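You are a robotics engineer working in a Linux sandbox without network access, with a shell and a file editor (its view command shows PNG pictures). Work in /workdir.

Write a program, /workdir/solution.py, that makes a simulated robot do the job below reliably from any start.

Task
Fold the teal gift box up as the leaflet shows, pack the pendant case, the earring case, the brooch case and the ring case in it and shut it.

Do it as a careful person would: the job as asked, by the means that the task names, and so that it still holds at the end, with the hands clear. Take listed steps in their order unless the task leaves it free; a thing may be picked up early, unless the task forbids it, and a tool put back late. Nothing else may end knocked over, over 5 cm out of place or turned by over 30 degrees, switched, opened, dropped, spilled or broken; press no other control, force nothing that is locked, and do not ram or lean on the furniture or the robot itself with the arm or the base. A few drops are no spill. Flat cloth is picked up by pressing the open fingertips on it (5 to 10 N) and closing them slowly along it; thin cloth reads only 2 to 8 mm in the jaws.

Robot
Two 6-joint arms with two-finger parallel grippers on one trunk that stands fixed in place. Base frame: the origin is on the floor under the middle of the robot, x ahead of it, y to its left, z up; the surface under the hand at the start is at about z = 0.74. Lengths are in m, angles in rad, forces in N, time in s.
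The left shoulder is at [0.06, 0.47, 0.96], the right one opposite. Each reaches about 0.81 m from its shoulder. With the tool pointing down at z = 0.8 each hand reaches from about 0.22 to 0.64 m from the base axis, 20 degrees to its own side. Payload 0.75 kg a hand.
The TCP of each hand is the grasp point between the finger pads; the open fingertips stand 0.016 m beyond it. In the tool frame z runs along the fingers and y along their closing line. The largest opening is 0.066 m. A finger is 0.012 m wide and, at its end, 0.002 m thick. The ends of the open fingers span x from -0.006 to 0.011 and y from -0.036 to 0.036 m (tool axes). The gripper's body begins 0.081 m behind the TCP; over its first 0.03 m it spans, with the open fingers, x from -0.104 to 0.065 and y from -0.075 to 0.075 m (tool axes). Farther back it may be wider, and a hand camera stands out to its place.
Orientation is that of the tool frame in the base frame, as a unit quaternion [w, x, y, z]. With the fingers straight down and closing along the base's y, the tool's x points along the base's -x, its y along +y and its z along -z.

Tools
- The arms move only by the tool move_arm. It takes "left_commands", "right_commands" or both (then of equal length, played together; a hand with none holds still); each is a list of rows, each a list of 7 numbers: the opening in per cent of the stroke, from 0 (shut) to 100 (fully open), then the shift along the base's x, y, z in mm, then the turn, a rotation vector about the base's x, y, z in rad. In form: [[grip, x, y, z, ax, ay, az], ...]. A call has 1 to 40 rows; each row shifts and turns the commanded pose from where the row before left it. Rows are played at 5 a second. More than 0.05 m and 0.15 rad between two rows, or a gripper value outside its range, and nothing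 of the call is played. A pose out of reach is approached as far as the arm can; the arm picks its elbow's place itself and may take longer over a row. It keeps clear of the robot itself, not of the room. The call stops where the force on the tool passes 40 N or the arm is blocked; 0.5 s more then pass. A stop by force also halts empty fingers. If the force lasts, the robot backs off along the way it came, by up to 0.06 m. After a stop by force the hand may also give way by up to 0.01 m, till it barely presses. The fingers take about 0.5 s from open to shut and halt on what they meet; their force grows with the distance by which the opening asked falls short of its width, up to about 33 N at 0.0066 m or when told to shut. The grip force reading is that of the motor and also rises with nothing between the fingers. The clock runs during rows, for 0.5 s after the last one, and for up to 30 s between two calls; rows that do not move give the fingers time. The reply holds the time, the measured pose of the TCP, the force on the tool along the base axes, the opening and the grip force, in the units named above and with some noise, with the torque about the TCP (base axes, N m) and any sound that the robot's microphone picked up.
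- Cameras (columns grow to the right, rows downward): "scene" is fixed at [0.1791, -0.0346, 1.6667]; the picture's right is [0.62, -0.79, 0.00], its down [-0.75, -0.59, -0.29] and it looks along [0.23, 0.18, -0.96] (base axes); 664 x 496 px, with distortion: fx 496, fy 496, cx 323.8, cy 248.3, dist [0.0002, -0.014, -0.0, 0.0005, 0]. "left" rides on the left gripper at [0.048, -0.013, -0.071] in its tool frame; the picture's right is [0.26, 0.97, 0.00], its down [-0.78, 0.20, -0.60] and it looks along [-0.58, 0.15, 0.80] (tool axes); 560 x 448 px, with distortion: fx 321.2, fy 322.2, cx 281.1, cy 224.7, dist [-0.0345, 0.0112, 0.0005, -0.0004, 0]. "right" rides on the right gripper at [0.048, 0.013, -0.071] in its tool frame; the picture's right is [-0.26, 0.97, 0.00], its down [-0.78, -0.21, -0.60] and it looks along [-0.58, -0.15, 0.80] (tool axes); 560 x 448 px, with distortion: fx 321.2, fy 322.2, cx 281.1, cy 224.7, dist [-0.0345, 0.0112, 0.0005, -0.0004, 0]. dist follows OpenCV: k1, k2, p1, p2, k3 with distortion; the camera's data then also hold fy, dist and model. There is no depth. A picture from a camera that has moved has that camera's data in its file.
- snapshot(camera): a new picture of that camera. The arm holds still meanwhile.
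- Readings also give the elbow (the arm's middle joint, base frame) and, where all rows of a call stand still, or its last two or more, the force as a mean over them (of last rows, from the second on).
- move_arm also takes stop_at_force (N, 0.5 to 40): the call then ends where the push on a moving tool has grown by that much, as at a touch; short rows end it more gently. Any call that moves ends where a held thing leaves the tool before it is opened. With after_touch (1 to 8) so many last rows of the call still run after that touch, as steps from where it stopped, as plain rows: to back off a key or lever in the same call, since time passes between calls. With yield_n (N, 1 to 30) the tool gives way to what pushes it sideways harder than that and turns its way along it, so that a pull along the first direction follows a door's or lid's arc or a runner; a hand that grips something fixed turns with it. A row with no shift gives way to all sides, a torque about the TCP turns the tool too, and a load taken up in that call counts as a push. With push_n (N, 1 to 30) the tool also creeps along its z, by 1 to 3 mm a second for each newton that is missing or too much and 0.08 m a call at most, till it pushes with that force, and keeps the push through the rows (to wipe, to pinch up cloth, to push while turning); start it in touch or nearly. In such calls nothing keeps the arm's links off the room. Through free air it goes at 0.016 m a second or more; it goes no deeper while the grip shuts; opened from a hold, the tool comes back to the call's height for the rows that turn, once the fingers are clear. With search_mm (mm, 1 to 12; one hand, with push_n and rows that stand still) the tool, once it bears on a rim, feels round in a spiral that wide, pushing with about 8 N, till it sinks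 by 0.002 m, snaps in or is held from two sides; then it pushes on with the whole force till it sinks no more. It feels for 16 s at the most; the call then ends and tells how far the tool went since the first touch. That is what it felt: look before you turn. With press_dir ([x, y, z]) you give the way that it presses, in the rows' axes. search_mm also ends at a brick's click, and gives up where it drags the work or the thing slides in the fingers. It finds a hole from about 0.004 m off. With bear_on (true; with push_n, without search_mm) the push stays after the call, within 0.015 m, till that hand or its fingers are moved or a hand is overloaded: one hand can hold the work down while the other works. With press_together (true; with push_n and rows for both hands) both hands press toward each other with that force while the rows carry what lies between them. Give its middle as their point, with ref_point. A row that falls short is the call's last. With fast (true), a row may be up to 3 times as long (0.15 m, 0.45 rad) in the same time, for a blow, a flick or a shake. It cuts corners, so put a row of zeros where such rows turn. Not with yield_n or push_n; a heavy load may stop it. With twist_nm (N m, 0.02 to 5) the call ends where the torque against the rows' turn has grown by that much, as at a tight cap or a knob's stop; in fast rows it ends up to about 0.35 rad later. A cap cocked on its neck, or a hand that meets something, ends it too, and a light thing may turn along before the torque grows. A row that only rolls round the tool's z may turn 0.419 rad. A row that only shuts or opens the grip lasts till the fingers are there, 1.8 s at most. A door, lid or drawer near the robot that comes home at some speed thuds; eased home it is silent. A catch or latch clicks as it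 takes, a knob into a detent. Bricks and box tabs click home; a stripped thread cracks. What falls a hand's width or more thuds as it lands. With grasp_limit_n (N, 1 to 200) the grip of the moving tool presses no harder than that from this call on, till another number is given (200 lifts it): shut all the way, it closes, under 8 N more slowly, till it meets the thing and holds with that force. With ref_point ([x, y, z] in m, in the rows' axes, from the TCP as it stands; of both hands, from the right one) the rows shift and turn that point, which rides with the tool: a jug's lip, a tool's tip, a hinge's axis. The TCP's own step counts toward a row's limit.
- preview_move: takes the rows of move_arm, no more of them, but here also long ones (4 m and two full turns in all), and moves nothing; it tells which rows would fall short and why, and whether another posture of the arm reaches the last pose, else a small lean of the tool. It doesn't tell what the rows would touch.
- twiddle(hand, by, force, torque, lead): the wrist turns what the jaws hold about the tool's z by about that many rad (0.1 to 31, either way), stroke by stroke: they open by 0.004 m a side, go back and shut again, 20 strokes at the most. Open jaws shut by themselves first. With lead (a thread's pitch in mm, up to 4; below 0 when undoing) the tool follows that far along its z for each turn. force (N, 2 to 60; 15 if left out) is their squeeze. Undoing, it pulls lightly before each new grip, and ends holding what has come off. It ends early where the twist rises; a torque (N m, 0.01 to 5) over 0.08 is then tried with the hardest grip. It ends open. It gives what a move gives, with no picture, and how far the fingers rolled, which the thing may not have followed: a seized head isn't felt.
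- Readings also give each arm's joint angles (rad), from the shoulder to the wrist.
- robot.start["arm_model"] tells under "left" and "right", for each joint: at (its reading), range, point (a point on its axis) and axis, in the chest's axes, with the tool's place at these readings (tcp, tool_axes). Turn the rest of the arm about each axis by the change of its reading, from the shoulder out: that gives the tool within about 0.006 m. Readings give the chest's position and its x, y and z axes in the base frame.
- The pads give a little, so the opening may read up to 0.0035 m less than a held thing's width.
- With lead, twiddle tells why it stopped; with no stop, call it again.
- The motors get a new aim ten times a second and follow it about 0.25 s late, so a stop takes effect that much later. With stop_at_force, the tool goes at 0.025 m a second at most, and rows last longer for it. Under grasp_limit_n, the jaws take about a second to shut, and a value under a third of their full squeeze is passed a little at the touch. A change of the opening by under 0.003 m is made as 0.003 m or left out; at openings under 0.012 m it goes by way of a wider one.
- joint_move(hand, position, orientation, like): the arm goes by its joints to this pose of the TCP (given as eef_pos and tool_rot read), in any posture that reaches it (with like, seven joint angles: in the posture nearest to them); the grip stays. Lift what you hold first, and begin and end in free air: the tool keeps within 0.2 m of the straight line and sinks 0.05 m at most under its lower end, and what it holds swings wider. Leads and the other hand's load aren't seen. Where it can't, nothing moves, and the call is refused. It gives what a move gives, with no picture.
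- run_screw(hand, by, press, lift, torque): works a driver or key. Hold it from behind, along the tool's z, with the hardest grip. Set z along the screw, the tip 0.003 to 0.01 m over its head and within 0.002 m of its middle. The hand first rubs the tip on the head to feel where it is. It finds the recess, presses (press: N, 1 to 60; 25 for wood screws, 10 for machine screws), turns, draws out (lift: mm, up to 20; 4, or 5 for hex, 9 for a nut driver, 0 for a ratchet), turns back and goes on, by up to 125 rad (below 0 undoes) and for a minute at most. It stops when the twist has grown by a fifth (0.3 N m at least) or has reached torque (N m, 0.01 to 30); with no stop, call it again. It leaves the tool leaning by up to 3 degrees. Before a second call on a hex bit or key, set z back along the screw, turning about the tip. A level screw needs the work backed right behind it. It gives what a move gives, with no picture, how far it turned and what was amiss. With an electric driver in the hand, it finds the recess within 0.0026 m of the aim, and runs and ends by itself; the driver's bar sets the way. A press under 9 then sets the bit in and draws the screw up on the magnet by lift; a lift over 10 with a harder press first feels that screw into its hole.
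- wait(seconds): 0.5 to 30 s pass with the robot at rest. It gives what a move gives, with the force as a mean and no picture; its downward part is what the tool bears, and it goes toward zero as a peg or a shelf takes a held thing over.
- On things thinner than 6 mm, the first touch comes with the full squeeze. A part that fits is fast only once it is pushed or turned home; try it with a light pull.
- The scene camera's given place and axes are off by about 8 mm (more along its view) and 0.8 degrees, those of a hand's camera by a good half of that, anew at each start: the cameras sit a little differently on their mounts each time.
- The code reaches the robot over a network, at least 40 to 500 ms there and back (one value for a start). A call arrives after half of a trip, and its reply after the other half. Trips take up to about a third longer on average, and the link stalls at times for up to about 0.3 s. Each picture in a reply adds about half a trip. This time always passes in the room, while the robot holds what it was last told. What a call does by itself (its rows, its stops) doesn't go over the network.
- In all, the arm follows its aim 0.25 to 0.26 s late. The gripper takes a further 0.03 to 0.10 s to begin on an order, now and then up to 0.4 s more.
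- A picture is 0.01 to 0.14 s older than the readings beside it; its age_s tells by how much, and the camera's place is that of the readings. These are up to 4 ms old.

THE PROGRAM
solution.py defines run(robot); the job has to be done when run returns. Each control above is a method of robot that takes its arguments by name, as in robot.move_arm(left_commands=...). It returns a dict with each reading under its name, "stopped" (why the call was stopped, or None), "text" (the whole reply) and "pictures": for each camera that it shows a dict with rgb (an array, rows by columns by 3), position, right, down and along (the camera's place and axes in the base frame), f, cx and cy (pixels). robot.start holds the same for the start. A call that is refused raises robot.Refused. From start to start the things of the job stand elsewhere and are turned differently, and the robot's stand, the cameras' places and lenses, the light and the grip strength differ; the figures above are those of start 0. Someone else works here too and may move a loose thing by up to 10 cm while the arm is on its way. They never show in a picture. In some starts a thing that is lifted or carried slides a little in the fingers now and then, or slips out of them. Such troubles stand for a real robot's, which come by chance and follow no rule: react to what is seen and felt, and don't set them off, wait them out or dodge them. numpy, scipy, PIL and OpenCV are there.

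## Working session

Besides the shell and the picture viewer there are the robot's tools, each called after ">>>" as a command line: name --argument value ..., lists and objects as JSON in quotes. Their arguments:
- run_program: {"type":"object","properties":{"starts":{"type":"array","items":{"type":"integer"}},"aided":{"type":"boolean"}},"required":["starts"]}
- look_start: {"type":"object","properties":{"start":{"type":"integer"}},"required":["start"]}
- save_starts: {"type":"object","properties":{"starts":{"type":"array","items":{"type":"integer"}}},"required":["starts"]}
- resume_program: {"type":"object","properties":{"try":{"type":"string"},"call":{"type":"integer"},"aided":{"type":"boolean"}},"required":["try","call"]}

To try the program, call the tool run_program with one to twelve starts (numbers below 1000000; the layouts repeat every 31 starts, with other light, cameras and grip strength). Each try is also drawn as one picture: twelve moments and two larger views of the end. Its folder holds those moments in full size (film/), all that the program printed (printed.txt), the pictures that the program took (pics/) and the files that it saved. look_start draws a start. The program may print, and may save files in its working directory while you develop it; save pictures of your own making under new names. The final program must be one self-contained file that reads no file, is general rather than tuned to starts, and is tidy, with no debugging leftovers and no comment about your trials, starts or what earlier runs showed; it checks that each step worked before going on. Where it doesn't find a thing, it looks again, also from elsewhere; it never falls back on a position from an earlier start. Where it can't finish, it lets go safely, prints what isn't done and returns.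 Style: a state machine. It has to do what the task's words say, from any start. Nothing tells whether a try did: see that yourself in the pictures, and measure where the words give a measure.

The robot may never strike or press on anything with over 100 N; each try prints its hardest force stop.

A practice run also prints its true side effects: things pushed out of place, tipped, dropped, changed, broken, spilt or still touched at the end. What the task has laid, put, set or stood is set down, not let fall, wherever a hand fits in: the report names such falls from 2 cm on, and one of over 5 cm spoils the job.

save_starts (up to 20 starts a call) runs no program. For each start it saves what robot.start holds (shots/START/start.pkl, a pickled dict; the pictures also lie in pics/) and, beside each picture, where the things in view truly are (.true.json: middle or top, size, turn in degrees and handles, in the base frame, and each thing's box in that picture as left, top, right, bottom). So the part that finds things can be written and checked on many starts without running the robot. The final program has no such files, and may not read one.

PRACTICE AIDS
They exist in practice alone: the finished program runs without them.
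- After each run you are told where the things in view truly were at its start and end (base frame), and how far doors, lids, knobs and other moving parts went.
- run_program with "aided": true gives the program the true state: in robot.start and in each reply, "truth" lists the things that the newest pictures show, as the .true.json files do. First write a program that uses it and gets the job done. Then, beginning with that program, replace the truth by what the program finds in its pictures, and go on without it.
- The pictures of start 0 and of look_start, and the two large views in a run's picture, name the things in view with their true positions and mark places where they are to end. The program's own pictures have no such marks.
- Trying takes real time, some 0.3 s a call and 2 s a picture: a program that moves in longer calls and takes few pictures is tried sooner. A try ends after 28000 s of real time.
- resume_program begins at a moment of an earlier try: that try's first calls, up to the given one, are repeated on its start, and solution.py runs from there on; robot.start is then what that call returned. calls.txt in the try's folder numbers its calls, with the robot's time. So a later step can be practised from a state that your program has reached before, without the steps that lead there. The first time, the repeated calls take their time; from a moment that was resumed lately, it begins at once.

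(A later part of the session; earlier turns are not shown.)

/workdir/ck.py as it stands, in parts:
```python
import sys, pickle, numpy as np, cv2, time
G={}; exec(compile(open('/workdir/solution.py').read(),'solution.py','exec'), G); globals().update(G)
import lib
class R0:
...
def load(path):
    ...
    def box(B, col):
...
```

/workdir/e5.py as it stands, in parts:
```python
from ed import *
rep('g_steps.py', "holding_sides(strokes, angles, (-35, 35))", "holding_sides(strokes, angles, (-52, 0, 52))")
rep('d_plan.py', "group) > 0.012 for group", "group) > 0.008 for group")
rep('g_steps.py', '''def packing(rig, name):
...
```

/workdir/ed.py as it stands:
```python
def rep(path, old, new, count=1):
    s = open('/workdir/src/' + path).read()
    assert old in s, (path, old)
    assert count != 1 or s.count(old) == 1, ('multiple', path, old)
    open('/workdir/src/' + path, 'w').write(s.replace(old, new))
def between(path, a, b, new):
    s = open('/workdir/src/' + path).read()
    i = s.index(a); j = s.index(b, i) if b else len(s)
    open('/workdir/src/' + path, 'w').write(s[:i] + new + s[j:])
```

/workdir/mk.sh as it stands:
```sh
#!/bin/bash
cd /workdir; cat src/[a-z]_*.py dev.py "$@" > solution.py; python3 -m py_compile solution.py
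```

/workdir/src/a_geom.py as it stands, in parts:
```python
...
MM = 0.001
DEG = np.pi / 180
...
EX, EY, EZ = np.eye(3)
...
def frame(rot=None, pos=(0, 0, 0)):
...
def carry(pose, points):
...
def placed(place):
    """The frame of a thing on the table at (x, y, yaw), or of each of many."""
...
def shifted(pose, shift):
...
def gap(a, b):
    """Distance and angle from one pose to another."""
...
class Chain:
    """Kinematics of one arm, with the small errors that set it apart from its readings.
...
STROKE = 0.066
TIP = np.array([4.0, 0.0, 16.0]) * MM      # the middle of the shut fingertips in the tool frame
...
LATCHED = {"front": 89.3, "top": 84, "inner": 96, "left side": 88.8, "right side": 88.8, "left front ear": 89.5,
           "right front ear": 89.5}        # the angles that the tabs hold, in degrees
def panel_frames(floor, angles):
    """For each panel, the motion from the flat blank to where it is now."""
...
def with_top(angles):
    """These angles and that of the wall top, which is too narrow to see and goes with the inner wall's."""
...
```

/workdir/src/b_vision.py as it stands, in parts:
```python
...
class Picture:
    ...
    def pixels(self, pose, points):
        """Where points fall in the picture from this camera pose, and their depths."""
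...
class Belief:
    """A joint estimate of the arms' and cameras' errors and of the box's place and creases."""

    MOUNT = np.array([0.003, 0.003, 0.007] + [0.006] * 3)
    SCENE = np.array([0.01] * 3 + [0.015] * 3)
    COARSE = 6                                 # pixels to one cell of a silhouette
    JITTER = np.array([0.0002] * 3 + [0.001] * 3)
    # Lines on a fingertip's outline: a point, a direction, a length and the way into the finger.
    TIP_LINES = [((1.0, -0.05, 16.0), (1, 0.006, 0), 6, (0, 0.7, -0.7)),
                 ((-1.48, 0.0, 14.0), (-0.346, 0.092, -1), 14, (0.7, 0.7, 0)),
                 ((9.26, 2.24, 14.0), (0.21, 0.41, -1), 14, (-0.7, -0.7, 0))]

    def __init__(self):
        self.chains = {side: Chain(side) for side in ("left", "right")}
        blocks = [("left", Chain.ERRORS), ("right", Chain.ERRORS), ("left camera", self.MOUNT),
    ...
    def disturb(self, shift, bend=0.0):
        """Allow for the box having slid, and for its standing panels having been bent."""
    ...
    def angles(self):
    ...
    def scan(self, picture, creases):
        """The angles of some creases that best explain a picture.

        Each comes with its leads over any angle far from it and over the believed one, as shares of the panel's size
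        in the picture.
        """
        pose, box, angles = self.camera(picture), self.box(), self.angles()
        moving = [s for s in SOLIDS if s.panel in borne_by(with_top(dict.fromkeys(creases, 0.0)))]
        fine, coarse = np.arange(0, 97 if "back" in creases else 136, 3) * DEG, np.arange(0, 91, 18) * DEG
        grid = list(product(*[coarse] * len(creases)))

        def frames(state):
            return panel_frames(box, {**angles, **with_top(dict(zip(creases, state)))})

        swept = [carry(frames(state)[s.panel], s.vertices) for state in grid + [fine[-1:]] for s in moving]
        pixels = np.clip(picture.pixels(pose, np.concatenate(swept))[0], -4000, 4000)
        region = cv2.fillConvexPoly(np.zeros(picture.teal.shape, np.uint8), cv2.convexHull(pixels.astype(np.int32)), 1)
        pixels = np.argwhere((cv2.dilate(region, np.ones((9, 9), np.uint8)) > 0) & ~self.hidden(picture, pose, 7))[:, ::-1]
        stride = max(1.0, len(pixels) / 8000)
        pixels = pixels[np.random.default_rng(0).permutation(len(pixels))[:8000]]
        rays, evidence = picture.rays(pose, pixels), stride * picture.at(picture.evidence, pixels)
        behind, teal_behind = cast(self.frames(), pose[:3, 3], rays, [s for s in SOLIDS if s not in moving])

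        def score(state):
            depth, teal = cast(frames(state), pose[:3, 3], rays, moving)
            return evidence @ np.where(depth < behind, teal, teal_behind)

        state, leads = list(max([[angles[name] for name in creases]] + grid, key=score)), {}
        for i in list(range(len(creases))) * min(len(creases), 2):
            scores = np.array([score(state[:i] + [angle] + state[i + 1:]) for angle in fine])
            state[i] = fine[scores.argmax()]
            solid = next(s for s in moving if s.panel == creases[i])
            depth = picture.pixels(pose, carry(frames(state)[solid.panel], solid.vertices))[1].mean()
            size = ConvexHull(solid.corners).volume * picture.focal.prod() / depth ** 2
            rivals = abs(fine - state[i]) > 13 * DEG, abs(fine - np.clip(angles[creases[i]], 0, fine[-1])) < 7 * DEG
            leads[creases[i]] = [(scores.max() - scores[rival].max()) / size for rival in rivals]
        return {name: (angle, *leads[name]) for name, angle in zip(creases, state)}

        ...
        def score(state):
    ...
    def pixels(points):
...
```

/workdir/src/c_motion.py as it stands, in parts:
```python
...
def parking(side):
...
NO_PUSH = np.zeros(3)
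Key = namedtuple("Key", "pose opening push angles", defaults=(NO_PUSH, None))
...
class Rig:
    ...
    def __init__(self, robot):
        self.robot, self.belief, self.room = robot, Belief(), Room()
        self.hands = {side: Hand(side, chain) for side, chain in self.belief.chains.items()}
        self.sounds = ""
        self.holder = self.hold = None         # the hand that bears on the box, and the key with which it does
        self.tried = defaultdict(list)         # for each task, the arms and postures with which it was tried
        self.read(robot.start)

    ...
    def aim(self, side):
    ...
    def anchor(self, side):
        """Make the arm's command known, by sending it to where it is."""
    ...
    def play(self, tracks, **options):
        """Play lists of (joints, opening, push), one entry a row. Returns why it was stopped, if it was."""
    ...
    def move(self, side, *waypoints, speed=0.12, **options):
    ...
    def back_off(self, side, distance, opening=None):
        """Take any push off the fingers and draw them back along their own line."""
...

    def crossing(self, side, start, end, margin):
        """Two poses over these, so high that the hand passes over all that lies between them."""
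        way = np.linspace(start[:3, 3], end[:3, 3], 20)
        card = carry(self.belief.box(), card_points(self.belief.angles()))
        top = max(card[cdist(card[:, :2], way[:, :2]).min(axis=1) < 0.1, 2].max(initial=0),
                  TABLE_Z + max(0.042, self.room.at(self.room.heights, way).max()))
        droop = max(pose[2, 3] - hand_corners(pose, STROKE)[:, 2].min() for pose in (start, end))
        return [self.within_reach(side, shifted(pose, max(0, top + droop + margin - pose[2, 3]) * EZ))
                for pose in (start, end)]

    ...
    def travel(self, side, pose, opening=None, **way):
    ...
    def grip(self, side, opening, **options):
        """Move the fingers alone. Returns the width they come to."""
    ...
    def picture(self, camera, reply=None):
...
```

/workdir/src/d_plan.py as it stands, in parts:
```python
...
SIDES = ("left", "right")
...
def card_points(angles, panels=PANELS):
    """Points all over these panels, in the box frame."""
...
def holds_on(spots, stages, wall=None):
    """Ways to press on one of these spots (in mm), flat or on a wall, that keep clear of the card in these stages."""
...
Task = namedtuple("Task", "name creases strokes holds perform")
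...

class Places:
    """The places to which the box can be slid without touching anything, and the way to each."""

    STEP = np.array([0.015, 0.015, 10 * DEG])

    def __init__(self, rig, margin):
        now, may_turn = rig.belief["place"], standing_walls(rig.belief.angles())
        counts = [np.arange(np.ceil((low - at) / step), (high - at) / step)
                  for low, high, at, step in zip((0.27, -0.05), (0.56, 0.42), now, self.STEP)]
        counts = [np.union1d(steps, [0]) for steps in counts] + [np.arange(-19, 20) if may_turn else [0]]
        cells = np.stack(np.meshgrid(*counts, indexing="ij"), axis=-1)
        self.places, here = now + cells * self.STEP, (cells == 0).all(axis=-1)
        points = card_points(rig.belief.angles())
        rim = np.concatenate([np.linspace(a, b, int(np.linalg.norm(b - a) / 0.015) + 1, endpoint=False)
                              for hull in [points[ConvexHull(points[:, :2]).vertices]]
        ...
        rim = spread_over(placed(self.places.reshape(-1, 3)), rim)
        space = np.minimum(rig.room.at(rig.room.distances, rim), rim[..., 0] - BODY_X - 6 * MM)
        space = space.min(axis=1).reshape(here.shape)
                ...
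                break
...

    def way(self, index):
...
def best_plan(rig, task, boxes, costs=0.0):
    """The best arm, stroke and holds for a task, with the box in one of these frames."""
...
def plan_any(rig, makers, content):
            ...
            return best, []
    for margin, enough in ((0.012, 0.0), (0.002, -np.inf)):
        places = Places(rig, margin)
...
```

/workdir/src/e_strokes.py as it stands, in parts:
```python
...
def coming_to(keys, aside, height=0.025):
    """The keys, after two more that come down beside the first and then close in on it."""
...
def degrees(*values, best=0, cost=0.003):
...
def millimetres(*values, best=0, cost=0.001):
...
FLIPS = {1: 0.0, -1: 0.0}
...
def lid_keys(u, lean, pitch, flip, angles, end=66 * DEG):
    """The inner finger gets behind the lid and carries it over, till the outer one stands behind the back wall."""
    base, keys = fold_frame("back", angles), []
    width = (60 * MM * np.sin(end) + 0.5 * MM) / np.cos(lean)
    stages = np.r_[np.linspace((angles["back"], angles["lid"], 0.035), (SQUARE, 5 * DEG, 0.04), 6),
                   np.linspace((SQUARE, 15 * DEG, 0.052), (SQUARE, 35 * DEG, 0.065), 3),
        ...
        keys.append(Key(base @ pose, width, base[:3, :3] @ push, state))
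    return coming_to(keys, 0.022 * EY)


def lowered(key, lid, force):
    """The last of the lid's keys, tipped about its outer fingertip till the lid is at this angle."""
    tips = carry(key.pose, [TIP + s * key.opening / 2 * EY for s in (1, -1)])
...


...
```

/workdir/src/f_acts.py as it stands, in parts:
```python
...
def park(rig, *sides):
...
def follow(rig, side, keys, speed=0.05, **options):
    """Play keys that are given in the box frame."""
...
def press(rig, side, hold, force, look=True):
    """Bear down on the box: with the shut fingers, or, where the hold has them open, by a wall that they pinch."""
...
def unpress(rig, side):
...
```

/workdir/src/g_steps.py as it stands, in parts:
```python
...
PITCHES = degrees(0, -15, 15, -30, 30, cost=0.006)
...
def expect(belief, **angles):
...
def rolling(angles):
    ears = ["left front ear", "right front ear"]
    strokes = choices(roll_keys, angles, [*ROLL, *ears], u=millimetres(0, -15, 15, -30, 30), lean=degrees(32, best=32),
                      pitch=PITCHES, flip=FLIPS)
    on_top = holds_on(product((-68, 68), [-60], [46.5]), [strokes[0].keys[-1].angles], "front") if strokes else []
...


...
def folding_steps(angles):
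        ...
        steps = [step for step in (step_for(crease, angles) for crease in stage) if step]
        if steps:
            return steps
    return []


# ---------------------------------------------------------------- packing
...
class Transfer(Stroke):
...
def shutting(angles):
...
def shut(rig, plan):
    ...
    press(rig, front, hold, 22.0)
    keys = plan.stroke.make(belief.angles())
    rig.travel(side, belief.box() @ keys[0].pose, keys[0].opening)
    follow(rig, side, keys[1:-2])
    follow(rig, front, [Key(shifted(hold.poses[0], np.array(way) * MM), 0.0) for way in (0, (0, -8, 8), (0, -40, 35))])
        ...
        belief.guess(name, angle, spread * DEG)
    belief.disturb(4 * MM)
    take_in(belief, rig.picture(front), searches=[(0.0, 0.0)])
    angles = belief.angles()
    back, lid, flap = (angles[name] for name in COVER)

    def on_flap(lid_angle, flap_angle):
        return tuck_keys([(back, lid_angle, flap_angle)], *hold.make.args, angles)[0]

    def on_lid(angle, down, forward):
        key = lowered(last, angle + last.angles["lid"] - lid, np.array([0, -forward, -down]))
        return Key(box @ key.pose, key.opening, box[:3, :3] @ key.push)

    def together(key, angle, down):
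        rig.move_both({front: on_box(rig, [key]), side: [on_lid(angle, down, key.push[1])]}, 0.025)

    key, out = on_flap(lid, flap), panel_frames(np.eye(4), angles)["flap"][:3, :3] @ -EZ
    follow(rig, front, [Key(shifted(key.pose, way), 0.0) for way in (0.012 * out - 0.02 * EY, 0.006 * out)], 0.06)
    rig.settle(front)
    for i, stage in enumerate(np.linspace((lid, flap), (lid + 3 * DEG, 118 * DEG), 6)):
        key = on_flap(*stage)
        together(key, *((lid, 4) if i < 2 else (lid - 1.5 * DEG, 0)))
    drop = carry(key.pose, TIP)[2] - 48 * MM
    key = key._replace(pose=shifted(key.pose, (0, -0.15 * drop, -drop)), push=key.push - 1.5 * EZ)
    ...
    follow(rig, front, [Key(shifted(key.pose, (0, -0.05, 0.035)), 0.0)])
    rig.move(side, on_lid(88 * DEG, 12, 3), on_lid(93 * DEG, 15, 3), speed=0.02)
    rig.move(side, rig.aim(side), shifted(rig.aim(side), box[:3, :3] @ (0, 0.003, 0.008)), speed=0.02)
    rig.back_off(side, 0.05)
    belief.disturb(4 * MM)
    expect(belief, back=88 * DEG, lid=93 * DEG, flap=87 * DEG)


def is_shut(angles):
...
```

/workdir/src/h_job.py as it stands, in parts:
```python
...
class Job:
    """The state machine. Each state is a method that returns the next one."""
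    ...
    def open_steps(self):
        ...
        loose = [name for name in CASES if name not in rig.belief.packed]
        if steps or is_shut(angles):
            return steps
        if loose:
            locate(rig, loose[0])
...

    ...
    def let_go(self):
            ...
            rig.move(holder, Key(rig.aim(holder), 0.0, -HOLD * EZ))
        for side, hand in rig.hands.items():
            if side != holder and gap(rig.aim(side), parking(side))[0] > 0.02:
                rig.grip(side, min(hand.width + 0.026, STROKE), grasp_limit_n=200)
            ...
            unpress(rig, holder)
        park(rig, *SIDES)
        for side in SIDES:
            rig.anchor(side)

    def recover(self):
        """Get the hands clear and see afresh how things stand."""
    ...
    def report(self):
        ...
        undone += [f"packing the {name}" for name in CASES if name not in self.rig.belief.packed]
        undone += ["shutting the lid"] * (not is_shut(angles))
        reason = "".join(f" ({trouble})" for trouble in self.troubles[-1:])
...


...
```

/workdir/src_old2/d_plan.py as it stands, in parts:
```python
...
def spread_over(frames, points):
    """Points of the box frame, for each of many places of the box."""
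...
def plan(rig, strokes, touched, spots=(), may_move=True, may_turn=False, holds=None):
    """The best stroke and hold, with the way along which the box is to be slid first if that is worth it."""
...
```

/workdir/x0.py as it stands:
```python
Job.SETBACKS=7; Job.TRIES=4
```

```bash
cd /workdir; cat > /tmp/e2.py <<'E'
import sys; sys.path.insert(0,'/workdir')
from ed import *
rep('b_vision.py','''    JITTER = np.array''','''    FARTHEST = {"back": 96, "front": 66, "inner": 81}      # the most that these creases rest at unlatched, in degrees
    JITTER = np.array''')
between('b_vision.py','        fine, coarse = np.arange(0, 97','        pixels = np.clip(picture.pixels(pose, np.concatenate(swept))','''        ranges = [np.arange(0, self.FARTHEST.get(name, 135) + 1, 3) * DEG for name in creases]
        grid = list(product(*(fine[:31:6] for fine in ranges)))
        latched = [[LATCHED[name] * DEG for name in creases]] if {"front", "inner"} == set(creases) else []

        def frames(state):
            return panel_frames(box, {**angles, **with_top(dict(zip(creases, state)))})

        swept = [carry(frames(state)[s.panel], s.vertices) for state in grid + latched + [ranges[0][-1:]] for s in moving]
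''')
rep('b_vision.py','''            scores = np.array([score(state[:i] + [angle] + state[i + 1:]) for angle in fine])
''','''            fine = ranges[i]
            scores = np.array([score(state[:i] + [angle] + state[i + 1:]) for angle in fine])
''')
rep('b_vision.py','''        return {name: (angle, *leads[name]) for name, angle in zip(creases, state)}''','''        if latched and score(latched[0]) > scores.max():
            state, leads = latched[0], dict.fromkeys(creases, [(score(latched[0]) - scores.max()) / size] * 2)
        return {name: (angle, *leads[name]) for name, angle in zip(creases, state)}''')
between('d_plan.py','        points = card_points(rig.belief.angles())\n        rim =','        space = np.minimum(','''        rim = spread_over(placed(self.places.reshape(-1, 3)), footprint(rig.belief.angles()))
''')
rep('d_plan.py','''class Places:''','''def footprint(angles):
    """Points round the box as it is seen from above, in the box frame."""
    cell, half = 3 * MM, 100
    mask = np.zeros((2 * half,) * 2, np.uint8)
    mask[tuple(np.round(card_points(angles)[:, 1::-1] / cell).astype(int).T + half)] = 1
    mask = cv2.morphologyEx(mask, cv2.MORPH_CLOSE, np.ones((7, 7), np.uint8))
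    rim = max(cv2.findContours(mask, cv2.RETR_EXTERNAL, cv2.CHAIN_APPROX_NONE)[0], key=len)[::4, 0]
    return np.c_[(rim - half) * cell, np.zeros(len(rim))]


class Places:''')
rep('d_plan.py','((0.012, 0.0), (0.002, -np.inf))','((0.012, 0.0), (0.002, -np.inf), (-0.012, -np.inf))')
rep('g_steps.py','''u=millimetres(0, -15, 15, -30, 30), lean=degrees(32, best=32),
                      pitch=PITCHES, flip=FLIPS)''','''u=millimetres(0, -15, 15, -30, 30, -45, 45, cost=0.002),
                      lean=degrees(32, best=32), pitch=PITCHES, flip=FLIPS)''')
E
python3 /tmp/e2.py; ./mk.sh x0.py; cat ck.py | head -20; cat > t67.py <<'E'
from ck import *
import time
for p in sys.argv[1:]:
    job=load(p); rig=job.rig; A=rig.belief.angles()
    print(p, rig.belief['place']*(1000,1000,1/DEG), len(footprint(A)))
    t=rolling(A); print(len(t.strokes), [len(h) for h in t.holds])
    for m in (0.012,0.002,-0.012):
        t0=time.time(); P=Places(rig,m); b=best_plan(rig,t,P.boxes,P.costs)
        print(m,len(P.boxes),'%.2f'%b.score, b.side, b.stroke and np.round([a for a in b.stroke.make.args],3).tolist(), b.stroke and P.way(b.index)[-1:] and P.way(b.index)[-1]*(1000,1000,1/DEG), '%.0fs'%(time.time()-t0))
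E
python3 t67.py 080_start18/ck_381.pkl 080_start22/ck_321.pkl
```

```text
import sys, pickle, numpy as np, cv2, time
G={}; exec(compile(open('/workdir/solution.py').read(),'solution.py','exec'), G); globals().update(G)
import lib
class R0:
    def __init__(s): s.start = lib.start(0); s.n = 0; s.truth = {}; s.Refused = RuntimeError
def load(path):
    job = Job(R0()); G['restore'](job, '/workdir/runs/' + path if not path.startswith('/') else path); G['JOB'][:] = [job]; return job
def drawmap(job, places=None, extra=()):
    rig = job.rig; room = rig.room; k = 3
    im = np.full(room.SHAPE + (3,), 255, np.uint8); im[~room.bare.reshape(room.SHAPE)] = 200
    im[room.distances < 0] = (120, 120, 120); im[room.heights > 0.1] //= 2
    im = cv2.resize(im, None, fx=k, fy=k, interpolation=cv2.INTER_NEAREST)
    def px(p): q = (np.asarray(p)[..., :2] - room.CORNER) / room.CELL * k; return np.round(q[..., ::-1]).astype(np.int32)
    def box(B, col):
        fr = panel_frames(B, rig.belief.angles())
        for s in SOLIDS: cv2.polylines(im, [px(carry(fr[s.panel], s.vertices[:len(s.corners)]))], True, col, 1)
    if places is not None:
        for b in places.boxes: cv2.circle(im, tuple(px(b[:3, 3]).tolist()), 2, (0, 160, 255), -1)
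    box(rig.belief.box(), (128, 128, 0))
    for B in extra: box(B, (0, 0, 255))
080_start18/ck_381.pkl [331.7 236.9   2.2] 92
70 [136, 126]
0.012 4708 -0.28 right [-0.045, 0.559, -0.524, -1.0] [391.7 191.9 -77.8] 5s
0.002 5659 -0.23 right [-0.045, 0.559, -0.524, 1.0] [421.7 176.9 -87.8] 6s
-0.012 6873 -0.16 right [-0.045, 0.559, -0.524, -1.0] [451.7 161.9 -87.8] 8s
080_start22/ck_321.pkl [358.4 215.8   6.8] 92
70 [144, 126]
0.012 2928 -inf None None None 3s
0.002 3790 -inf None None None 4s
-0.012 5014 -0.13 right [-0.045, 0.559, -0.524, -1.0] [403.4 155.8 -63.2] 6s
```

```bash
cd /workdir; cat > /tmp/e3.py <<'E'
import sys; sys.path.insert(0,'/workdir')
from ed import *
rep('e_strokes.py','''    """The inner finger gets behind the lid and carries it over, till the outer one stands behind the back wall."""''',
'''    """The inner finger gets behind the lid and carries it over, till the outer one stands behind the back wall.

    One last key presses the lid home.
    """''')
rep('e_strokes.py','''    return coming_to(keys, 0.022 * EY)
''','''    return coming_to(keys, 0.022 * EY) + [lowered(keys[-1], 95 * DEG, NO_PUSH)]
''')
rep('e_strokes.py','''    """The last of the lid's keys, tipped''','''    """The key that has carried the lid over, tipped''')
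rep('g_steps.py','''    keys = plan.stroke.make(belief.angles())
    rig.travel(side, belief.box() @ keys[0].pose, keys[0].opening)
    follow(rig, side, keys[1:-2])''','''    keys = plan.stroke.make(belief.angles())[:-1]
    rig.travel(side, belief.box() @ keys[0].pose, keys[0].opening)
    follow(rig, side, keys[1:-2])''')
rep('g_steps.py','''    rig.move(side, on_lid(88 * DEG, 12, 3), on_lid(93 * DEG, 15, 3), speed=0.02)
''','''    expect(belief, back=88 * DEG, lid=93 * DEG, flap=87 * DEG)
    rig.lid_pressed = not rig.move(side, on_lid(88 * DEG, 12, 3), on_lid(93 * DEG, 15, 3), speed=0.02)
''')
rep('g_steps.py','''    belief.disturb(4 * MM)
    expect(belief, back=88 * DEG, lid=93 * DEG, flap=87 * DEG)


def is_shut(angles):
    return angles["back"] > 80 * DEG and angles["back"] + angles["lid"] > 175 * DEG
''','''    belief.disturb(4 * MM)


def seating(angles):
    spots = [carry(panel_frames(np.eye(4), angles)["lid"], (x * MM, 0.205, 0)) / MM for x in (0, -30, 30)]
    return Task("press the lid home", ["lid", "back", "flap"], holds_on(spots, [angles]), [], seat)


def seat(rig, plan):
    """Press on a lid whose flap is in, and follow it down."""
    key = plan.stroke.keys[0]
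    press(rig, plan.side, plan.stroke, 5.0)
    follow(rig, plan.side, [Key(shifted(key.pose, (0.044 - carry(key.pose, TIP)[2]) * EZ), 0.0, -10 * EZ)], 0.02)
    rig.lid_pressed = True
    unpress(rig, plan.side)
    expect(rig.belief, lid=93 * DEG)


def is_down(angles):
    """Whether the lid is so far down that its flap is behind the front wall."""
    return angles["back"] > 80 * DEG and angles["back"] + angles["lid"] > 168 * DEG
''')
rep('c_motion.py','''        self.tried = defaultdict''','''        self.lid_pressed = False
        self.tried = defaultdict''')
rep('h_job.py','''        if steps or is_shut(angles):
            return steps
''','''        if steps:
            return steps
        if is_down(angles):
            return [] if rig.lid_pressed else [partial(seating, angles)]
''')
rep('h_job.py','''(not is_shut(angles))''','''(not (is_down(angles) and self.rig.lid_pressed))''')
E
python3 /tmp/e3.py; ./mk.sh x0.py; grep -n "is_shut" src/*.py *.py | grep -v solution; cat > t68.py <<'E'
from ck import *
import glob
for s in (11,16,19,20,25,27,29):
    n=[l.split()[0] for l in open('runs/080_start%d/log.txt'%s) if 'PLAN' in l and 'shut' in l][-1]
    job=load('080_start%d/ck_%s.pkl'%(s,n)); rig=job.rig; A=rig.belief.angles()
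    t=shutting(A); b=best_plan(rig,t,rig.belief.box()[None])
    print(s,n,len(t.strokes),'%.2f'%b.score,b.side,b.stroke and np.round(b.stroke.make.args,2), b.stroke and len(b.stroke.make(A)))
job=load('080_start20/ck_805.pkl' ) if glob.glob('runs/080_start20/ck_805.pkl') else None
rig=job.rig; A=rig.belief.angles(); t=seating(A); b=best_plan(rig,t,rig.belief.box()[None]); print(len(t.strokes), b.score, b.side, b.stroke.make.args, b.stroke.poses[0][:3,3])
E
python3 t68.py
```

```text
11 703 10 0.31 left [0.  0.5 0.3 1. ] 15
16 812 10 0.29 left [0.  0.5 0.3 1. ] 15
19 715 10 0.16 left [0.  0.5 0.3 1. ] 15
20 761 10 0.14 left [ 0.   0.5 -0.3  1. ] 15
25 674 10 0.33 left [0.  0.5 0.3 1. ] 15
27 675 10 0.20 left [0.  0.5 0.  1. ] 15
29 846 10 0.23 left [ 0.   0.5 -0.3  1. ] 15
300 0.4 left (array([ 0. , -0. ,  0.1]), 0.0, 0.0, 0.0) [ 0.  -0.   0.1]
```

```bash
cd /workdir; cat > /tmp/e4.py <<'E'
import sys; sys.path.insert(0,'/workdir')
from ed import *
rep('c_motion.py','''    def crossing(self''','''    def rise(self, side):
        """Raise an arm at the shoulder and draw its elbow in, which it can do from any posture."""
        hand = self.hands[side]
        easy = np.clip(hand.goal, Chain.EASY + 0.05, Chain.HIGH - 0.05) - (0, 0.18, 0, 0, 0, 0)
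        easy[1] -= (easy[2] - hand.goal[2]) / 2
        self.play({side: [(q, hand.opening) for q in np.linspace(hand.goal, easy, 9)[1:]]})

    def crossing(self''')
between('h_job.py','        for side, hand in rig.hands.items():\n            if side != holder','        park(rig, *SIDES)\n        for side in SIDES:\n            rig.anchor(side)\n\n    def recover','''        for side in sorted(SIDES, key=lambda side: side == holder):
            try:
                if side == holder:
                    unpress(rig, side)
                elif gap(rig.aim(side), parking(side))[0] > 0.02:
                    rig.grip(side, min(rig.hands[side].width + 0.026, STROKE), grasp_limit_n=200)
                    rig.back_off(side, 0.06)
            except NoWay:
                rig.rise(side)
''')
E
python3 /tmp/e4.py; sed -n '/def let_go/,/def recover/p' src/h_job.py; cat > x0.py <<'E'
Job.SETBACKS=9; Job.TRIES=5
SPLIT=('inner wall down',)
E
./mk.sh x0.py
```

```text
    def let_go(self):
        """Open the fingers and draw them off, the box being held down meanwhile if it was."""
        rig, holder = self.rig, self.rig.holder
        for side in SIDES:
            rig.anchor(side)
        if holder:
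            rig.move(holder, Key(rig.aim(holder), 0.0, -HOLD * EZ))
        for side in sorted(SIDES, key=lambda side: side == holder):
            try:
                if side == holder:
                    unpress(rig, side)
                elif gap(rig.aim(side), parking(side))[0] > 0.02:
                    rig.grip(side, min(rig.hands[side].width + 0.026, STROKE), grasp_limit_n=200)
                    rig.back_off(side, 0.06)
            except NoWay:
                rig.rise(side)
        park(rig, *SIDES)
        for side in SIDES:
            rig.anchor(side)

    def recover(self):
```

>>> run_program --starts '[10,11,16,18,20,21,22,23,29,30,32,38]' --aided true

```text
start 10: the program ran to its end; ended at 1396 s after 648 calls; force stops 1, the hardest at 40 N; side effects: none; picture: runs/081_start10/film.png
truly, at the start (base frame, m): teal gift box middle [0.371, 0.162, 0.741], turned -86.0 degrees; pendant case middle [0.456, -0.157, 0.752], turned -21.0 degrees; teal gift box inside top [0.373, 0.162, 0.743], turned -86.0 degrees; earring case middle [0.53, -0.192, 0.752], turned -31.0 degrees; brooch case middle [0.49, -0.085, 0.752], turned -28.0 degrees; ring case middle [0.564, -0.119, 0.752], turned -17.0 degrees; teal gift box right side middle [0.378, 0.056, 0.741], turned to 0.0 degrees (shut 90.0, open 0.0); teal gift box front wall middle [0.285, 0.156, 0.741], turned to -0.0 degrees (shut 90.0, open 0.0); teal gift box right front ear middle [0.291, 0.05, 0.741], turned to 0.0 degrees (shut 90.0, open 0.0); teal gift box wall top middle [0.261, 0.155, 0.741], turned to -0.0 degrees (shut 90.0, open 0.0); teal gift box inner wall middle [0.238, 0.153, 0.741], turned to -0.0 degrees (shut 90.0, open 0.0); teal gift box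 back wall middle [0.458, 0.168, 0.741], turned to -0.0 degrees (shut 90.0, open 0.0); teal gift box right back ear middle [0.464, 0.062, 0.741], turned to 0.0 degrees (shut 90.0, open 0.0); teal gift box left side middle [0.364, 0.269, 0.741], turned to 0.0 degrees (shut 90.0, open 0.0); teal gift box left front ear middle [0.276, 0.263, 0.741], turned to 0.0 degrees (shut 90.0, open 0.0); teal gift box left back ear middle [0.45, 0.274, 0.741], turned to 0.0 degrees (shut 90.0, open 0.0)
truly, at the end (base frame, m): teal gift box middle [0.307, -0.005, 0.741], turned -37.0 degrees; teal gift box inside top [0.308, -0.004, 0.743], turned -37.0 degrees; polishing cloth middle [0.508, -0.397, 0.756], its own corners [[0.424, -0.363, 0.741], [0.404, -0.445, 0.742], [0.574, -0.395, 0.741], [0.545, -0.272, 0.741]], 32% lying open; folded work t-shirt middle [0.472, 0.591, 0.769], turned -89.0 degrees; folded work t-shirt middle [0.478, 0.583, 0.749], turned -91.0 degrees; teal gift box left back ear middle [0.294, 0.084, 0.761], turned to 89.3 degrees (shut 90.0, open 0.0); order tray middle [0.509, -0.138, 0.744], turned -25.0 degrees; teal gift box wall top middle [0.269, -0.056, 0.782], turned to 88.3 degrees (shut 90.0, open 0.0); teal gift box front wall middle [0.267, -0.059, 0.762], turned to 89.2 degrees (shut 90.0, open 0.0); teal gift box right side middle [0.376, -0.057, 0.762], turned to 89.6 degrees (shut 90.0, open 0.0); teal gift box inner wall middle [0.271, -0.053, 0.762], turned to 90.7 degrees (shut 90.0, open 0.0); teal gift box lid flap middle [0.274, -0.05, 0.765], turned to 85.8 degrees (shut 90.0, open 0.0); teal gift box back wall middle [0.347, 0.049, 0.762], turned to 86.9 degrees (shut 90.0, open 0.0); teal gift box left lid wing middle [0.245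, 0.047, 0.766], turned to 96.2 degrees (shut 90.0, open 0.0); teal gift box left side middle [0.237, 0.046, 0.762], turned to 89.6 degrees (shut 90.0, open 0.0); teal gift box lid middle [0.311, 0.0, 0.781], turned to 93.5 degrees (shut 90.0, open 0.0)
truly, parts that move: teal gift box right side turns from 90 (shut) to 0 (open) degrees: 0 at the start, 0 to 142.9 on the way, 89.6 at the end; teal gift box front wall turns from 90 (shut) to 0 (open) degrees: -0 at the start, -1.1 to 90.7 on the way, 89.2 at the end; teal gift box right front ear turns from 90 (shut) to 0 (open) degrees: 0 at the start, -19.1 to 146.2 on the way, 89.5 at the end; teal gift box wall top turns from 90 (shut) to 0 (open) degrees: -0 at the start, -0.3 to 89.3 on the way, 88.3 at the end; teal gift box inner wall turns from 90 (shut) to 0 (open) degrees: -0 at the start, -1.1 to 123.7 on the way, 90.7 at the end; teal gift box back wall turns from 90 (shut) to 0 (open) degrees: -0 at the start, -1 to 90.8 on the way, 86.9 at the end; teal gift box right back ear turns from 90 (shut) to 0 (open) degrees: 0 at the start, -19.1 to 151.7 on the way, 89.3 at the end; teal gift box left side turns from 90 (shut) to 0 (open) degrees: 0 at the start, 0 to 141.9 on the way, 89.6 at the end
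The box is folded, packed and shut.

start 11: the program ran to its end; ended at 1507 s after 693 calls; force stops 0; side effects: none; picture: runs/081_start11/film.png
truly, at the start (base frame, m): teal gift box middle [0.374, 0.157, 0.741], turned -64.0 degrees; pendant case middle [0.552, -0.129, 0.752], turned 177.0 degrees; teal gift box inside top [0.375, 0.157, 0.743], turned -64.0 degrees; earring case middle [0.471, -0.118, 0.752], turned 167.0 degrees; brooch case middle [0.542, -0.208, 0.752], turned 170.0 degrees; ring case middle [0.46, -0.198, 0.752], turned -179.0 degrees; teal gift box front wall middle [0.296, 0.118, 0.741], turned to -0.0 degrees (shut 90.0, open 0.0); teal gift box wall top middle [0.275, 0.108, 0.741], turned to -0.0 degrees (shut 90.0, open 0.0); teal gift box inner wall middle [0.254, 0.097, 0.741], turned to -0.0 degrees (shut 90.0, open 0.0); teal gift box right front ear middle [0.342, 0.022, 0.741], turned to -0.0 degrees (shut 90.0, open 0.0); teal gift box right side middle [0.421, 0.061, 0.741], turned to 0.0 degrees (shut 90.0, open 0.0); teal gift box left front ear middle [0.248, 0.213, 0.741], turned to -0.0 degrees (shut 90.0, open 0.0); teal gift box left side middle [0.327, 0.252, 0.741], turned to 0.0 degrees (shut 90.0, open 0.0); teal gift box back wall middle [0.452, 0.195, 0.741], turned to -0.0 degrees (shut 90.0, open 0.0); order tray middle [0.507, -0.163, 0.744], turned 173.0 degrees; teal gift box right back ear middle [0.498, 0.099, 0.741], turned to 0.0 degrees (shut 90.0, open 0.0)
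truly, at the end (base frame, m): teal gift box inside top [0.312, 0.01, 0.743], turned -11.0 degrees; polishing cloth middle [0.508, -0.397, 0.756], its own corners [[0.424, -0.363, 0.741], [0.404, -0.445, 0.742], [0.574, -0.395, 0.741], [0.545, -0.272, 0.741]], 32% lying open; folded work t-shirt middle [0.472, 0.591, 0.769], turned -89.0 degrees; folded work t-shirt middle [0.478, 0.583, 0.749], turned -91.0 degrees; order tray middle [0.507, -0.163, 0.744], turned 173.0 degrees; teal gift box left back ear middle [0.261, 0.082, 0.761], turned to 89.3 degrees (shut 90.0, open 0.0); teal gift box back wall middle [0.325, 0.074, 0.762], turned to 87.1 degrees (shut 90.0, open 0.0); teal gift box wall top middle [0.3, -0.055, 0.782], turned to 80.8 degrees (shut 90.0, open 0.0); teal gift box front wall middle [0.299, -0.058, 0.762], turned to 89.3 degrees (shut 90.0, open 0.0); teal gift box inner wall middle [0.301, -0.051, 0.763], turned to 98.0 degrees (shut 90.0, open 0.0); teal gift box lid flap middle [0.302, -0.046, 0.761], turned to 84.4 degrees (shut 90.0, open 0.0); teal gift box left lid wing middle [0.234, 0.028, 0.764], turned to 98.1 degrees (shut 90.0, open 0.0); teal gift box lid middle [0.313, 0.015, 0.779], turned to 95.1 degrees (shut 90.0, open 0.0); teal gift box left side middle [0.227, 0.024, 0.762], turned to 89.6 degrees (shut 90.0, open 0.0); teal gift box right side middle [0.397, -0.008, 0.762], turned to 89.6 degrees (shut 90.0, open 0.0)
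truly, parts that move: teal gift box front wall turns from 90 (shut) to 0 (open) degrees: -0 at the start, -1.2 to 90.8 on the way, 89.3 at the end; teal gift box wall top turns from 90 (shut) to 0 (open) degrees: -0 at the start, -0.3 to 82.8 on the way, 80.8 at the end; teal gift box inner wall turns from 90 (shut) to 0 (open) degrees: -0 at the start, -1.3 to 131.1 on the way, 98 at the end; teal gift box right front ear turns from 90 (shut) to 0 (open) degrees: -0 at the start, -18.3 to 145.4 on the way, 89.5 at the end; teal gift box right side turns from 90 (shut) to 0 (open) degrees: 0 at the start, 0 to 142.6 on the way, 89.6 at the end; teal gift box left front ear turns from 90 (shut) to 0 (open) degrees: -0 at the start, -0.7 to 149.5 on the way, 89.5 at the end; teal gift box left side turns from 90 (shut) to 0 (open) degrees: 0 at the start, 0 to 140 on the way, 89.6 at the end; teal gift box back wall turns from 90 (shut) to 0 (open) degrees: -0 at the start, -0.6 to 90.8 on the way, 87.1 at the end
The box is folded, packed and shut.

start 16: the program ran to its end; ended at 1733 s after 733 calls; force stops 1, the hardest at 41 N; side effects: none; picture: runs/081_start16/film.png
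truly, at the start (base frame, m): teal gift box middle [0.366, 0.123, 0.741], turned -77.0 degrees; pendant case middle [0.332, -0.084, 0.752], turned -79.0 degrees; teal gift box inside top [0.367, 0.123, 0.743], turned -77.0 degrees; earring case middle [0.342, -0.165, 0.752], turned -89.0 degrees; brooch case middle [0.412, -0.074, 0.752], turned -86.0 degrees; ring case middle [0.421, -0.155, 0.752], turned -75.0 degrees; order tray middle [0.377, -0.119, 0.744], turned -83.0 degrees; teal gift box front wall middle [0.281, 0.104, 0.741], turned to -0.0 degrees (shut 90.0, open 0.0); teal gift box right side middle [0.389, 0.019, 0.741], turned to 0.0 degrees (shut 90.0, open 0.0); teal gift box wall top middle [0.258, 0.099, 0.741], turned to -0.0 degrees (shut 90.0, open 0.0); teal gift box right front ear middle [0.303, 0.0, 0.741], turned to -0.0 degrees (shut 90.0, open 0.0); teal gift box inner wall middle [0.236, 0.093, 0.741], turned to 0.0 degrees (shut 90.0, open 0.0); teal gift box back wall middle [0.45, 0.142, 0.741], turned to -0.0 degrees (shut 90.0, open 0.0); polishing cloth middle [0.458, -0.397, 0.756], its own corners [[0.374, -0.363, 0.741], [0.354, -0.445, 0.742], [0.524, -0.395, 0.741], [0.495, -0.272, 0.741]], 32% lying open; teal gift box right back ear middle [0.473, 0.038, 0.741], turned to 0.0 degrees (shut 90.0, open 0.0); teal gift box left side middle [0.342, 0.227, 0.741], turned to 0.0 degrees (shut 90.0, open 0.0)
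truly, at the end (base frame, m): teal gift box middle [0.354, 0.108, 0.741], turned 5.0 degrees; teal gift box inside top [0.354, 0.11, 0.743], turned 5.0 degrees; polishing cloth middle [0.458, -0.397, 0.756], its own corners [[0.374, -0.363, 0.741], [0.354, -0.445, 0.742], [0.524, -0.395, 0.741], [0.495, -0.272, 0.741]], 32% lying open; folded work t-shirt middle [0.422, 0.591, 0.769], turned -89.0 degrees; folded work t-shirt middle [0.428, 0.583, 0.749], turned -91.0 degrees; teal gift box back wall middle [0.348, 0.176, 0.762], turned to 87.0 degrees (shut 90.0, open 0.0); teal gift box left back ear middle [0.285, 0.166, 0.761], turned to 89.3 degrees (shut 90.0, open 0.0); teal gift box lid middle [0.354, 0.115, 0.779], turned to 94.8 degrees (shut 90.0, open 0.0); order tray middle [0.372, -0.121, 0.744], turned -82.0 degrees; teal gift box left lid wing middle [0.273, 0.107, 0.765], turned to 95.6 degrees (shut 90.0, open 0.0); teal gift box right lid wing middle [0.433, 0.12, 0.765], turned to 100.1 degrees (shut 90.0, open 0.0); teal gift box left side middle [0.268, 0.101, 0.762], turned to 89.6 degrees (shut 90.0, open 0.0); teal gift box right side middle [0.44, 0.116, 0.762], turned to 89.6 degrees (shut 90.0, open 0.0); teal gift box lid flap middle [0.359, 0.053, 0.762], turned to 84.6 degrees (shut 90.0, open 0.0); teal gift box wall top middle [0.359, 0.045, 0.782], turned to 87.8 degrees (shut 90.0, open 0.0); teal gift box inner wall middle [0.359, 0.049, 0.762], turned to 91.2 degrees (shut 90.0, open 0.0)
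truly, parts that move: teal gift box front wall turns from 90 (shut) to 0 (open) degrees: -0 at the start, -0.1 to 99.7 on the way, 89.2 at the end; teal gift box right side turns from 90 (shut) to 0 (open) degrees: 0 at the start, 0 to 140.4 on the way, 89.6 at the end; teal gift box wall top turns from 90 (shut) to 0 (open) degrees: -0 at the start, -0 to 90.4 on the way, 87.8 at the end; teal gift box right front ear turns from 90 (shut) to 0 (open) degrees: -0 at the start, -12.9 to 150.4 on the way, 89.5 at the end; teal gift box inner wall turns from 90 (shut) to 0 (open) degrees: 0 at the start, -1.3 to 120.7 on the way, 91.2 at the end; teal gift box back wall turns from 90 (shut) to 0 (open) degrees: -0 at the start, -0.6 to 90.8 on the way, 87 at the end; teal gift box right back ear turns from 90 (shut) to 0 (open) degrees: 0 at the start, -12.8 to 149.2 on the way, 89.3 at the end; teal gift box left side turns from 90 (shut) to 0 (open) degrees: 0 at the start, 0 to 137.8 on the way, 89.6 at the end
The box is folded, packed and shut.

start 18: the program ran to its end; ended at 1676 s after 736 calls; force stops 0; side effects: none; picture: runs/081_start18/film.png
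truly, at the start (base frame, m): teal gift box middle [0.462, 0.254, 0.741], turned -84.0 degrees; pendant case middle [0.443, -0.015, 0.752], turned 166.0 degrees; teal gift box inside top [0.464, 0.254, 0.743], turned -84.0 degrees; earring case middle [0.365, 0.011, 0.752], turned 156.0 degrees; brooch case middle [0.418, -0.091, 0.752], turned 159.0 degrees; ring case middle [0.34, -0.065, 0.752], turned 170.0 degrees; teal gift box front wall middle [0.376, 0.245, 0.741], turned to -0.0 degrees (shut 90.0, open 0.0); order tray middle [0.392, -0.04, 0.744], turned 162.0 degrees; teal gift box left side middle [0.451, 0.36, 0.741], turned to 0.0 degrees (shut 90.0, open 0.0); teal gift box wall top middle [0.352, 0.243, 0.741], turned to -0.0 degrees (shut 90.0, open 0.0); teal gift box left front ear middle [0.363, 0.351, 0.741], turned to -0.0 degrees (shut 90.0, open 0.0); teal gift box inner wall middle [0.33, 0.24, 0.741], turned to 0.0 degrees (shut 90.0, open 0.0); teal gift box back wall middle [0.548, 0.263, 0.741], turned to -0.0 degrees (shut 90.0, open 0.0); teal gift box left back ear middle [0.537, 0.369, 0.741], turned to 0.0 degrees (shut 90.0, open 0.0); teal gift box right side middle [0.473, 0.148, 0.741], turned to 0.0 degrees (shut 90.0, open 0.0); teal gift box right front ear middle [0.385, 0.139, 0.741], turned to -0.0 degrees (shut 90.0, open 0.0)
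truly, at the end (base frame, m): teal gift box middle [0.353, 0.177, 0.741], turned -4.0 degrees; teal gift box back wall middle [0.358, 0.244, 0.762], turned to 87.1 degrees (shut 90.0, open 0.0); polishing cloth middle [0.508, -0.297, 0.756], its own corners [[0.424, -0.263, 0.741], [0.404, -0.345, 0.742], [0.574, -0.295, 0.741], [0.545, -0.172, 0.741]], 32% lying open; teal gift box lid middle [0.354, 0.184, 0.779], turned to 95.2 degrees (shut 90.0, open 0.0); teal gift box left lid wing middle [0.274, 0.187, 0.764], turned to 97.7 degrees (shut 90.0, open 0.0); teal gift box left side middle [0.267, 0.182, 0.762], turned to 89.6 degrees (shut 90.0, open 0.0); teal gift box right lid wing middle [0.433, 0.177, 0.764], turned to 100.1 degrees (shut 90.0, open 0.0); teal gift box right side middle [0.44, 0.171, 0.762], turned to 89.6 degrees (shut 90.0, open 0.0); folded work t-shirt middle [0.472, 0.691, 0.769], turned -89.0 degrees; folded work t-shirt middle [0.478, 0.683, 0.749], turned -91.0 degrees; teal gift box wall top middle [0.349, 0.113, 0.782], turned to 88.3 degrees (shut 90.0, open 0.0); teal gift box inner wall middle [0.35, 0.117, 0.762], turned to 90.7 degrees (shut 90.0, open 0.0); teal gift box front wall middle [0.349, 0.11, 0.762], turned to 89.2 degrees (shut 90.0, open 0.0); order tray middle [0.395, -0.035, 0.744], turned 161.0 degrees
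truly, parts that move: teal gift box front wall turns from 90 (shut) to 0 (open) degrees: -0 at the start, -2.2 to 90.8 on the way, 89.2 at the end; teal gift box left side turns from 90 (shut) to 0 (open) degrees: 0 at the start, 0 to 141.6 on the way, 89.6 at the end; teal gift box wall top turns from 90 (shut) to 0 (open) degrees: -0 at the start, -0.3 to 89.3 on the way, 88.3 at the end; teal gift box left front ear turns from 90 (shut) to 0 (open) degrees: -0 at the start, -11.4 to 150.9 on the way, 89.5 at the end; teal gift box inner wall turns from 90 (shut) to 0 (open) degrees: 0 at the start, -1.3 to 123.5 on the way, 90.7 at the end; teal gift box back wall turns from 90 (shut) to 0 (open) degrees: -0 at the start, -0.9 to 90.8 on the way, 87.1 at the end; teal gift box left back ear turns from 90 (shut) to 0 (open) degrees: 0 at the start, -11.7 to 151.7 on the way, 89.3 at the end; teal gift box right side turns from 90 (shut) to 0 (open) degrees: 0 at the start, 0 to 139.6 on the way, 89.6 at the end
The box is folded, packed and shut.

start 20: the program ran to its end; ended at 1775 s after 683 calls; force stops 0; side effects: none; picture: runs/081_start20/film.png
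truly, at the start (base frame, m): teal gift box middle [0.369, 0.141, 0.741], turned -85.0 degrees; pendant case middle [0.36, -0.165, 0.752], turned 75.0 degrees; teal gift box inside top [0.37, 0.141, 0.743], turned -85.0 degrees; earring case middle [0.387, -0.087, 0.752], turned 65.0 degrees; brooch case middle [0.285, -0.139, 0.752], turned 68.0 degrees; ring case middle [0.311, -0.062, 0.752], turned 79.0 degrees; order tray middle [0.335, -0.114, 0.744], turned 71.0 degrees; teal gift box front wall middle [0.282, 0.133, 0.741], turned to -0.0 degrees (shut 90.0, open 0.0); teal gift box wall top middle [0.259, 0.13, 0.741], turned to -0.0 degrees (shut 90.0, open 0.0); teal gift box right side middle [0.379, 0.035, 0.741], turned to 0.0 degrees (shut 90.0, open 0.0); teal gift box right front ear middle [0.291, 0.026, 0.741], turned to -0.0 degrees (shut 90.0, open 0.0); teal gift box inner wall middle [0.236, 0.128, 0.741], turned to 0.0 degrees (shut 90.0, open 0.0); teal gift box back wall middle [0.455, 0.149, 0.741], turned to -0.0 degrees (shut 90.0, open 0.0); teal gift box left side middle [0.359, 0.247, 0.741], turned to 0.0 degrees (shut 90.0, open 0.0); teal gift box left front ear middle [0.271, 0.238, 0.741], turned to -0.0 degrees (shut 90.0, open 0.0); teal gift box right back ear middle [0.464, 0.043, 0.741], turned to 0.0 degrees (shut 90.0, open 0.0)
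truly, at the end (base frame, m): teal gift box middle [0.347, 0.08, 0.741], turned 2.0 degrees; teal gift box inside top [0.347, 0.081, 0.743], turned 2.0 degrees; polishing cloth middle [0.458, -0.397, 0.756], its own corners [[0.374, -0.363, 0.741], [0.354, -0.445, 0.742], [0.524, -0.395, 0.741], [0.495, -0.272, 0.741]], 32% lying open; folded work t-shirt middle [0.422, 0.591, 0.769], turned -89.0 degrees; folded work t-shirt middle [0.428, 0.583, 0.749], turned -91.0 degrees; teal gift box back wall middle [0.345, 0.147, 0.762], turned to 86.9 degrees (shut 90.0, open 0.0); order tray middle [0.335, -0.114, 0.744], turned 71.0 degrees; teal gift box lid middle [0.347, 0.087, 0.781], turned to 93.7 degrees (shut 90.0, open 0.0); teal gift box left lid wing middle [0.267, 0.081, 0.766], turned to 97.1 degrees (shut 90.0, open 0.0); teal gift box left side middle [0.261, 0.076, 0.762], turned to 89.6 degrees (shut 90.0, open 0.0); teal gift box right side middle [0.434, 0.083, 0.762], turned to 89.6 degrees (shut 90.0, open 0.0); teal gift box lid flap middle [0.35, 0.024, 0.764], turned to 85.7 degrees (shut 90.0, open 0.0); teal gift box wall top middle [0.35, 0.016, 0.782], turned to 82.4 degrees (shut 90.0, open 0.0); teal gift box inner wall middle [0.35, 0.02, 0.763], turned to 96.5 degrees (shut 90.0, open 0.0); teal gift box front wall middle [0.35, 0.013, 0.762], turned to 89.3 degrees (shut 90.0, open 0.0)
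truly, parts that move: teal gift box front wall turns from 90 (shut) to 0 (open) degrees: -0 at the start, -1.3 to 90.8 on the way, 89.3 at the end; teal gift box wall top turns from 90 (shut) to 0 (open) degrees: -0 at the start, -0 to 86.2 on the way, 82.4 at the end; teal gift box right side turns from 90 (shut) to 0 (open) degrees: 0 at the start, 0 to 144.6 on the way, 89.6 at the end; teal gift box right front ear turns from 90 (shut) to 0 (open) degrees: -0 at the start, -24 to 146.5 on the way, 89.5 at the end; teal gift box inner wall turns from 90 (shut) to 0 (open) degrees: 0 at the start, -1.1 to 131.9 on the way, 96.5 at the end; teal gift box back wall turns from 90 (shut) to 0 (open) degrees: -0 at the start, -0.6 to 90.8 on the way, 86.9 at the end; teal gift box left side turns from 90 (shut) to 0 (open) degrees: 0 at the start, 0 to 141.1 on the way, 89.6 at the end; teal gift box left front ear turns from 90 (shut) to 0 (open) degrees: -0 at the start, -10.2 to 144.7 on the way, 89.5 at the end
The box is folded, packed and shut.

start 21: the program ran to its end; ended at 1890 s after 858 calls; force stops 1, the hardest at 40 N; side effects: none; picture: runs/081_start21/film.png
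truly, at the start (base frame, m): teal gift box middle [0.378, 0.123, 0.741], turned -117.0 degrees; pendant case middle [0.566, -0.16, 0.752], turned 169.0 degrees; teal gift box inside top [0.379, 0.122, 0.743], turned -117.0 degrees; earring case middle [0.487, -0.139, 0.752], turned 159.0 degrees; brooch case middle [0.545, -0.237, 0.752], turned 162.0 degrees; ring case middle [0.466, -0.216, 0.752], turned 173.0 degrees; order tray middle [0.517, -0.188, 0.744], turned 165.0 degrees; polishing cloth middle [0.508, -0.447, 0.756], its own corners [[0.424, -0.413, 0.741], [0.404, -0.495, 0.742], [0.574, -0.445, 0.741], [0.545, -0.322, 0.741]], 32% lying open; teal gift box right front ear middle [0.251, 0.068, 0.741], turned to -0.0 degrees (shut 90.0, open 0.0); teal gift box right side middle [0.33, 0.028, 0.741], turned to 0.0 degrees (shut 90.0, open 0.0); teal gift box front wall middle [0.3, 0.162, 0.741], turned to -0.0 degrees (shut 90.0, open 0.0); teal gift box right lid wing middle [0.487, -0.04, 0.741], turned to 0.0 degrees (shut 90.0, open 0.0); teal gift box wall top middle [0.279, 0.173, 0.741], turned to -0.0 degrees (shut 90.0, open 0.0); teal gift box right back ear middle [0.407, -0.01, 0.741], turned to 0.0 degrees (shut 90.0, open 0.0); teal gift box inner wall middle [0.259, 0.183, 0.741], turned to -0.0 degrees (shut 90.0, open 0.0); teal gift box back wall middle [0.455, 0.084, 0.741], turned to -0.0 degrees (shut 90.0, open 0.0)
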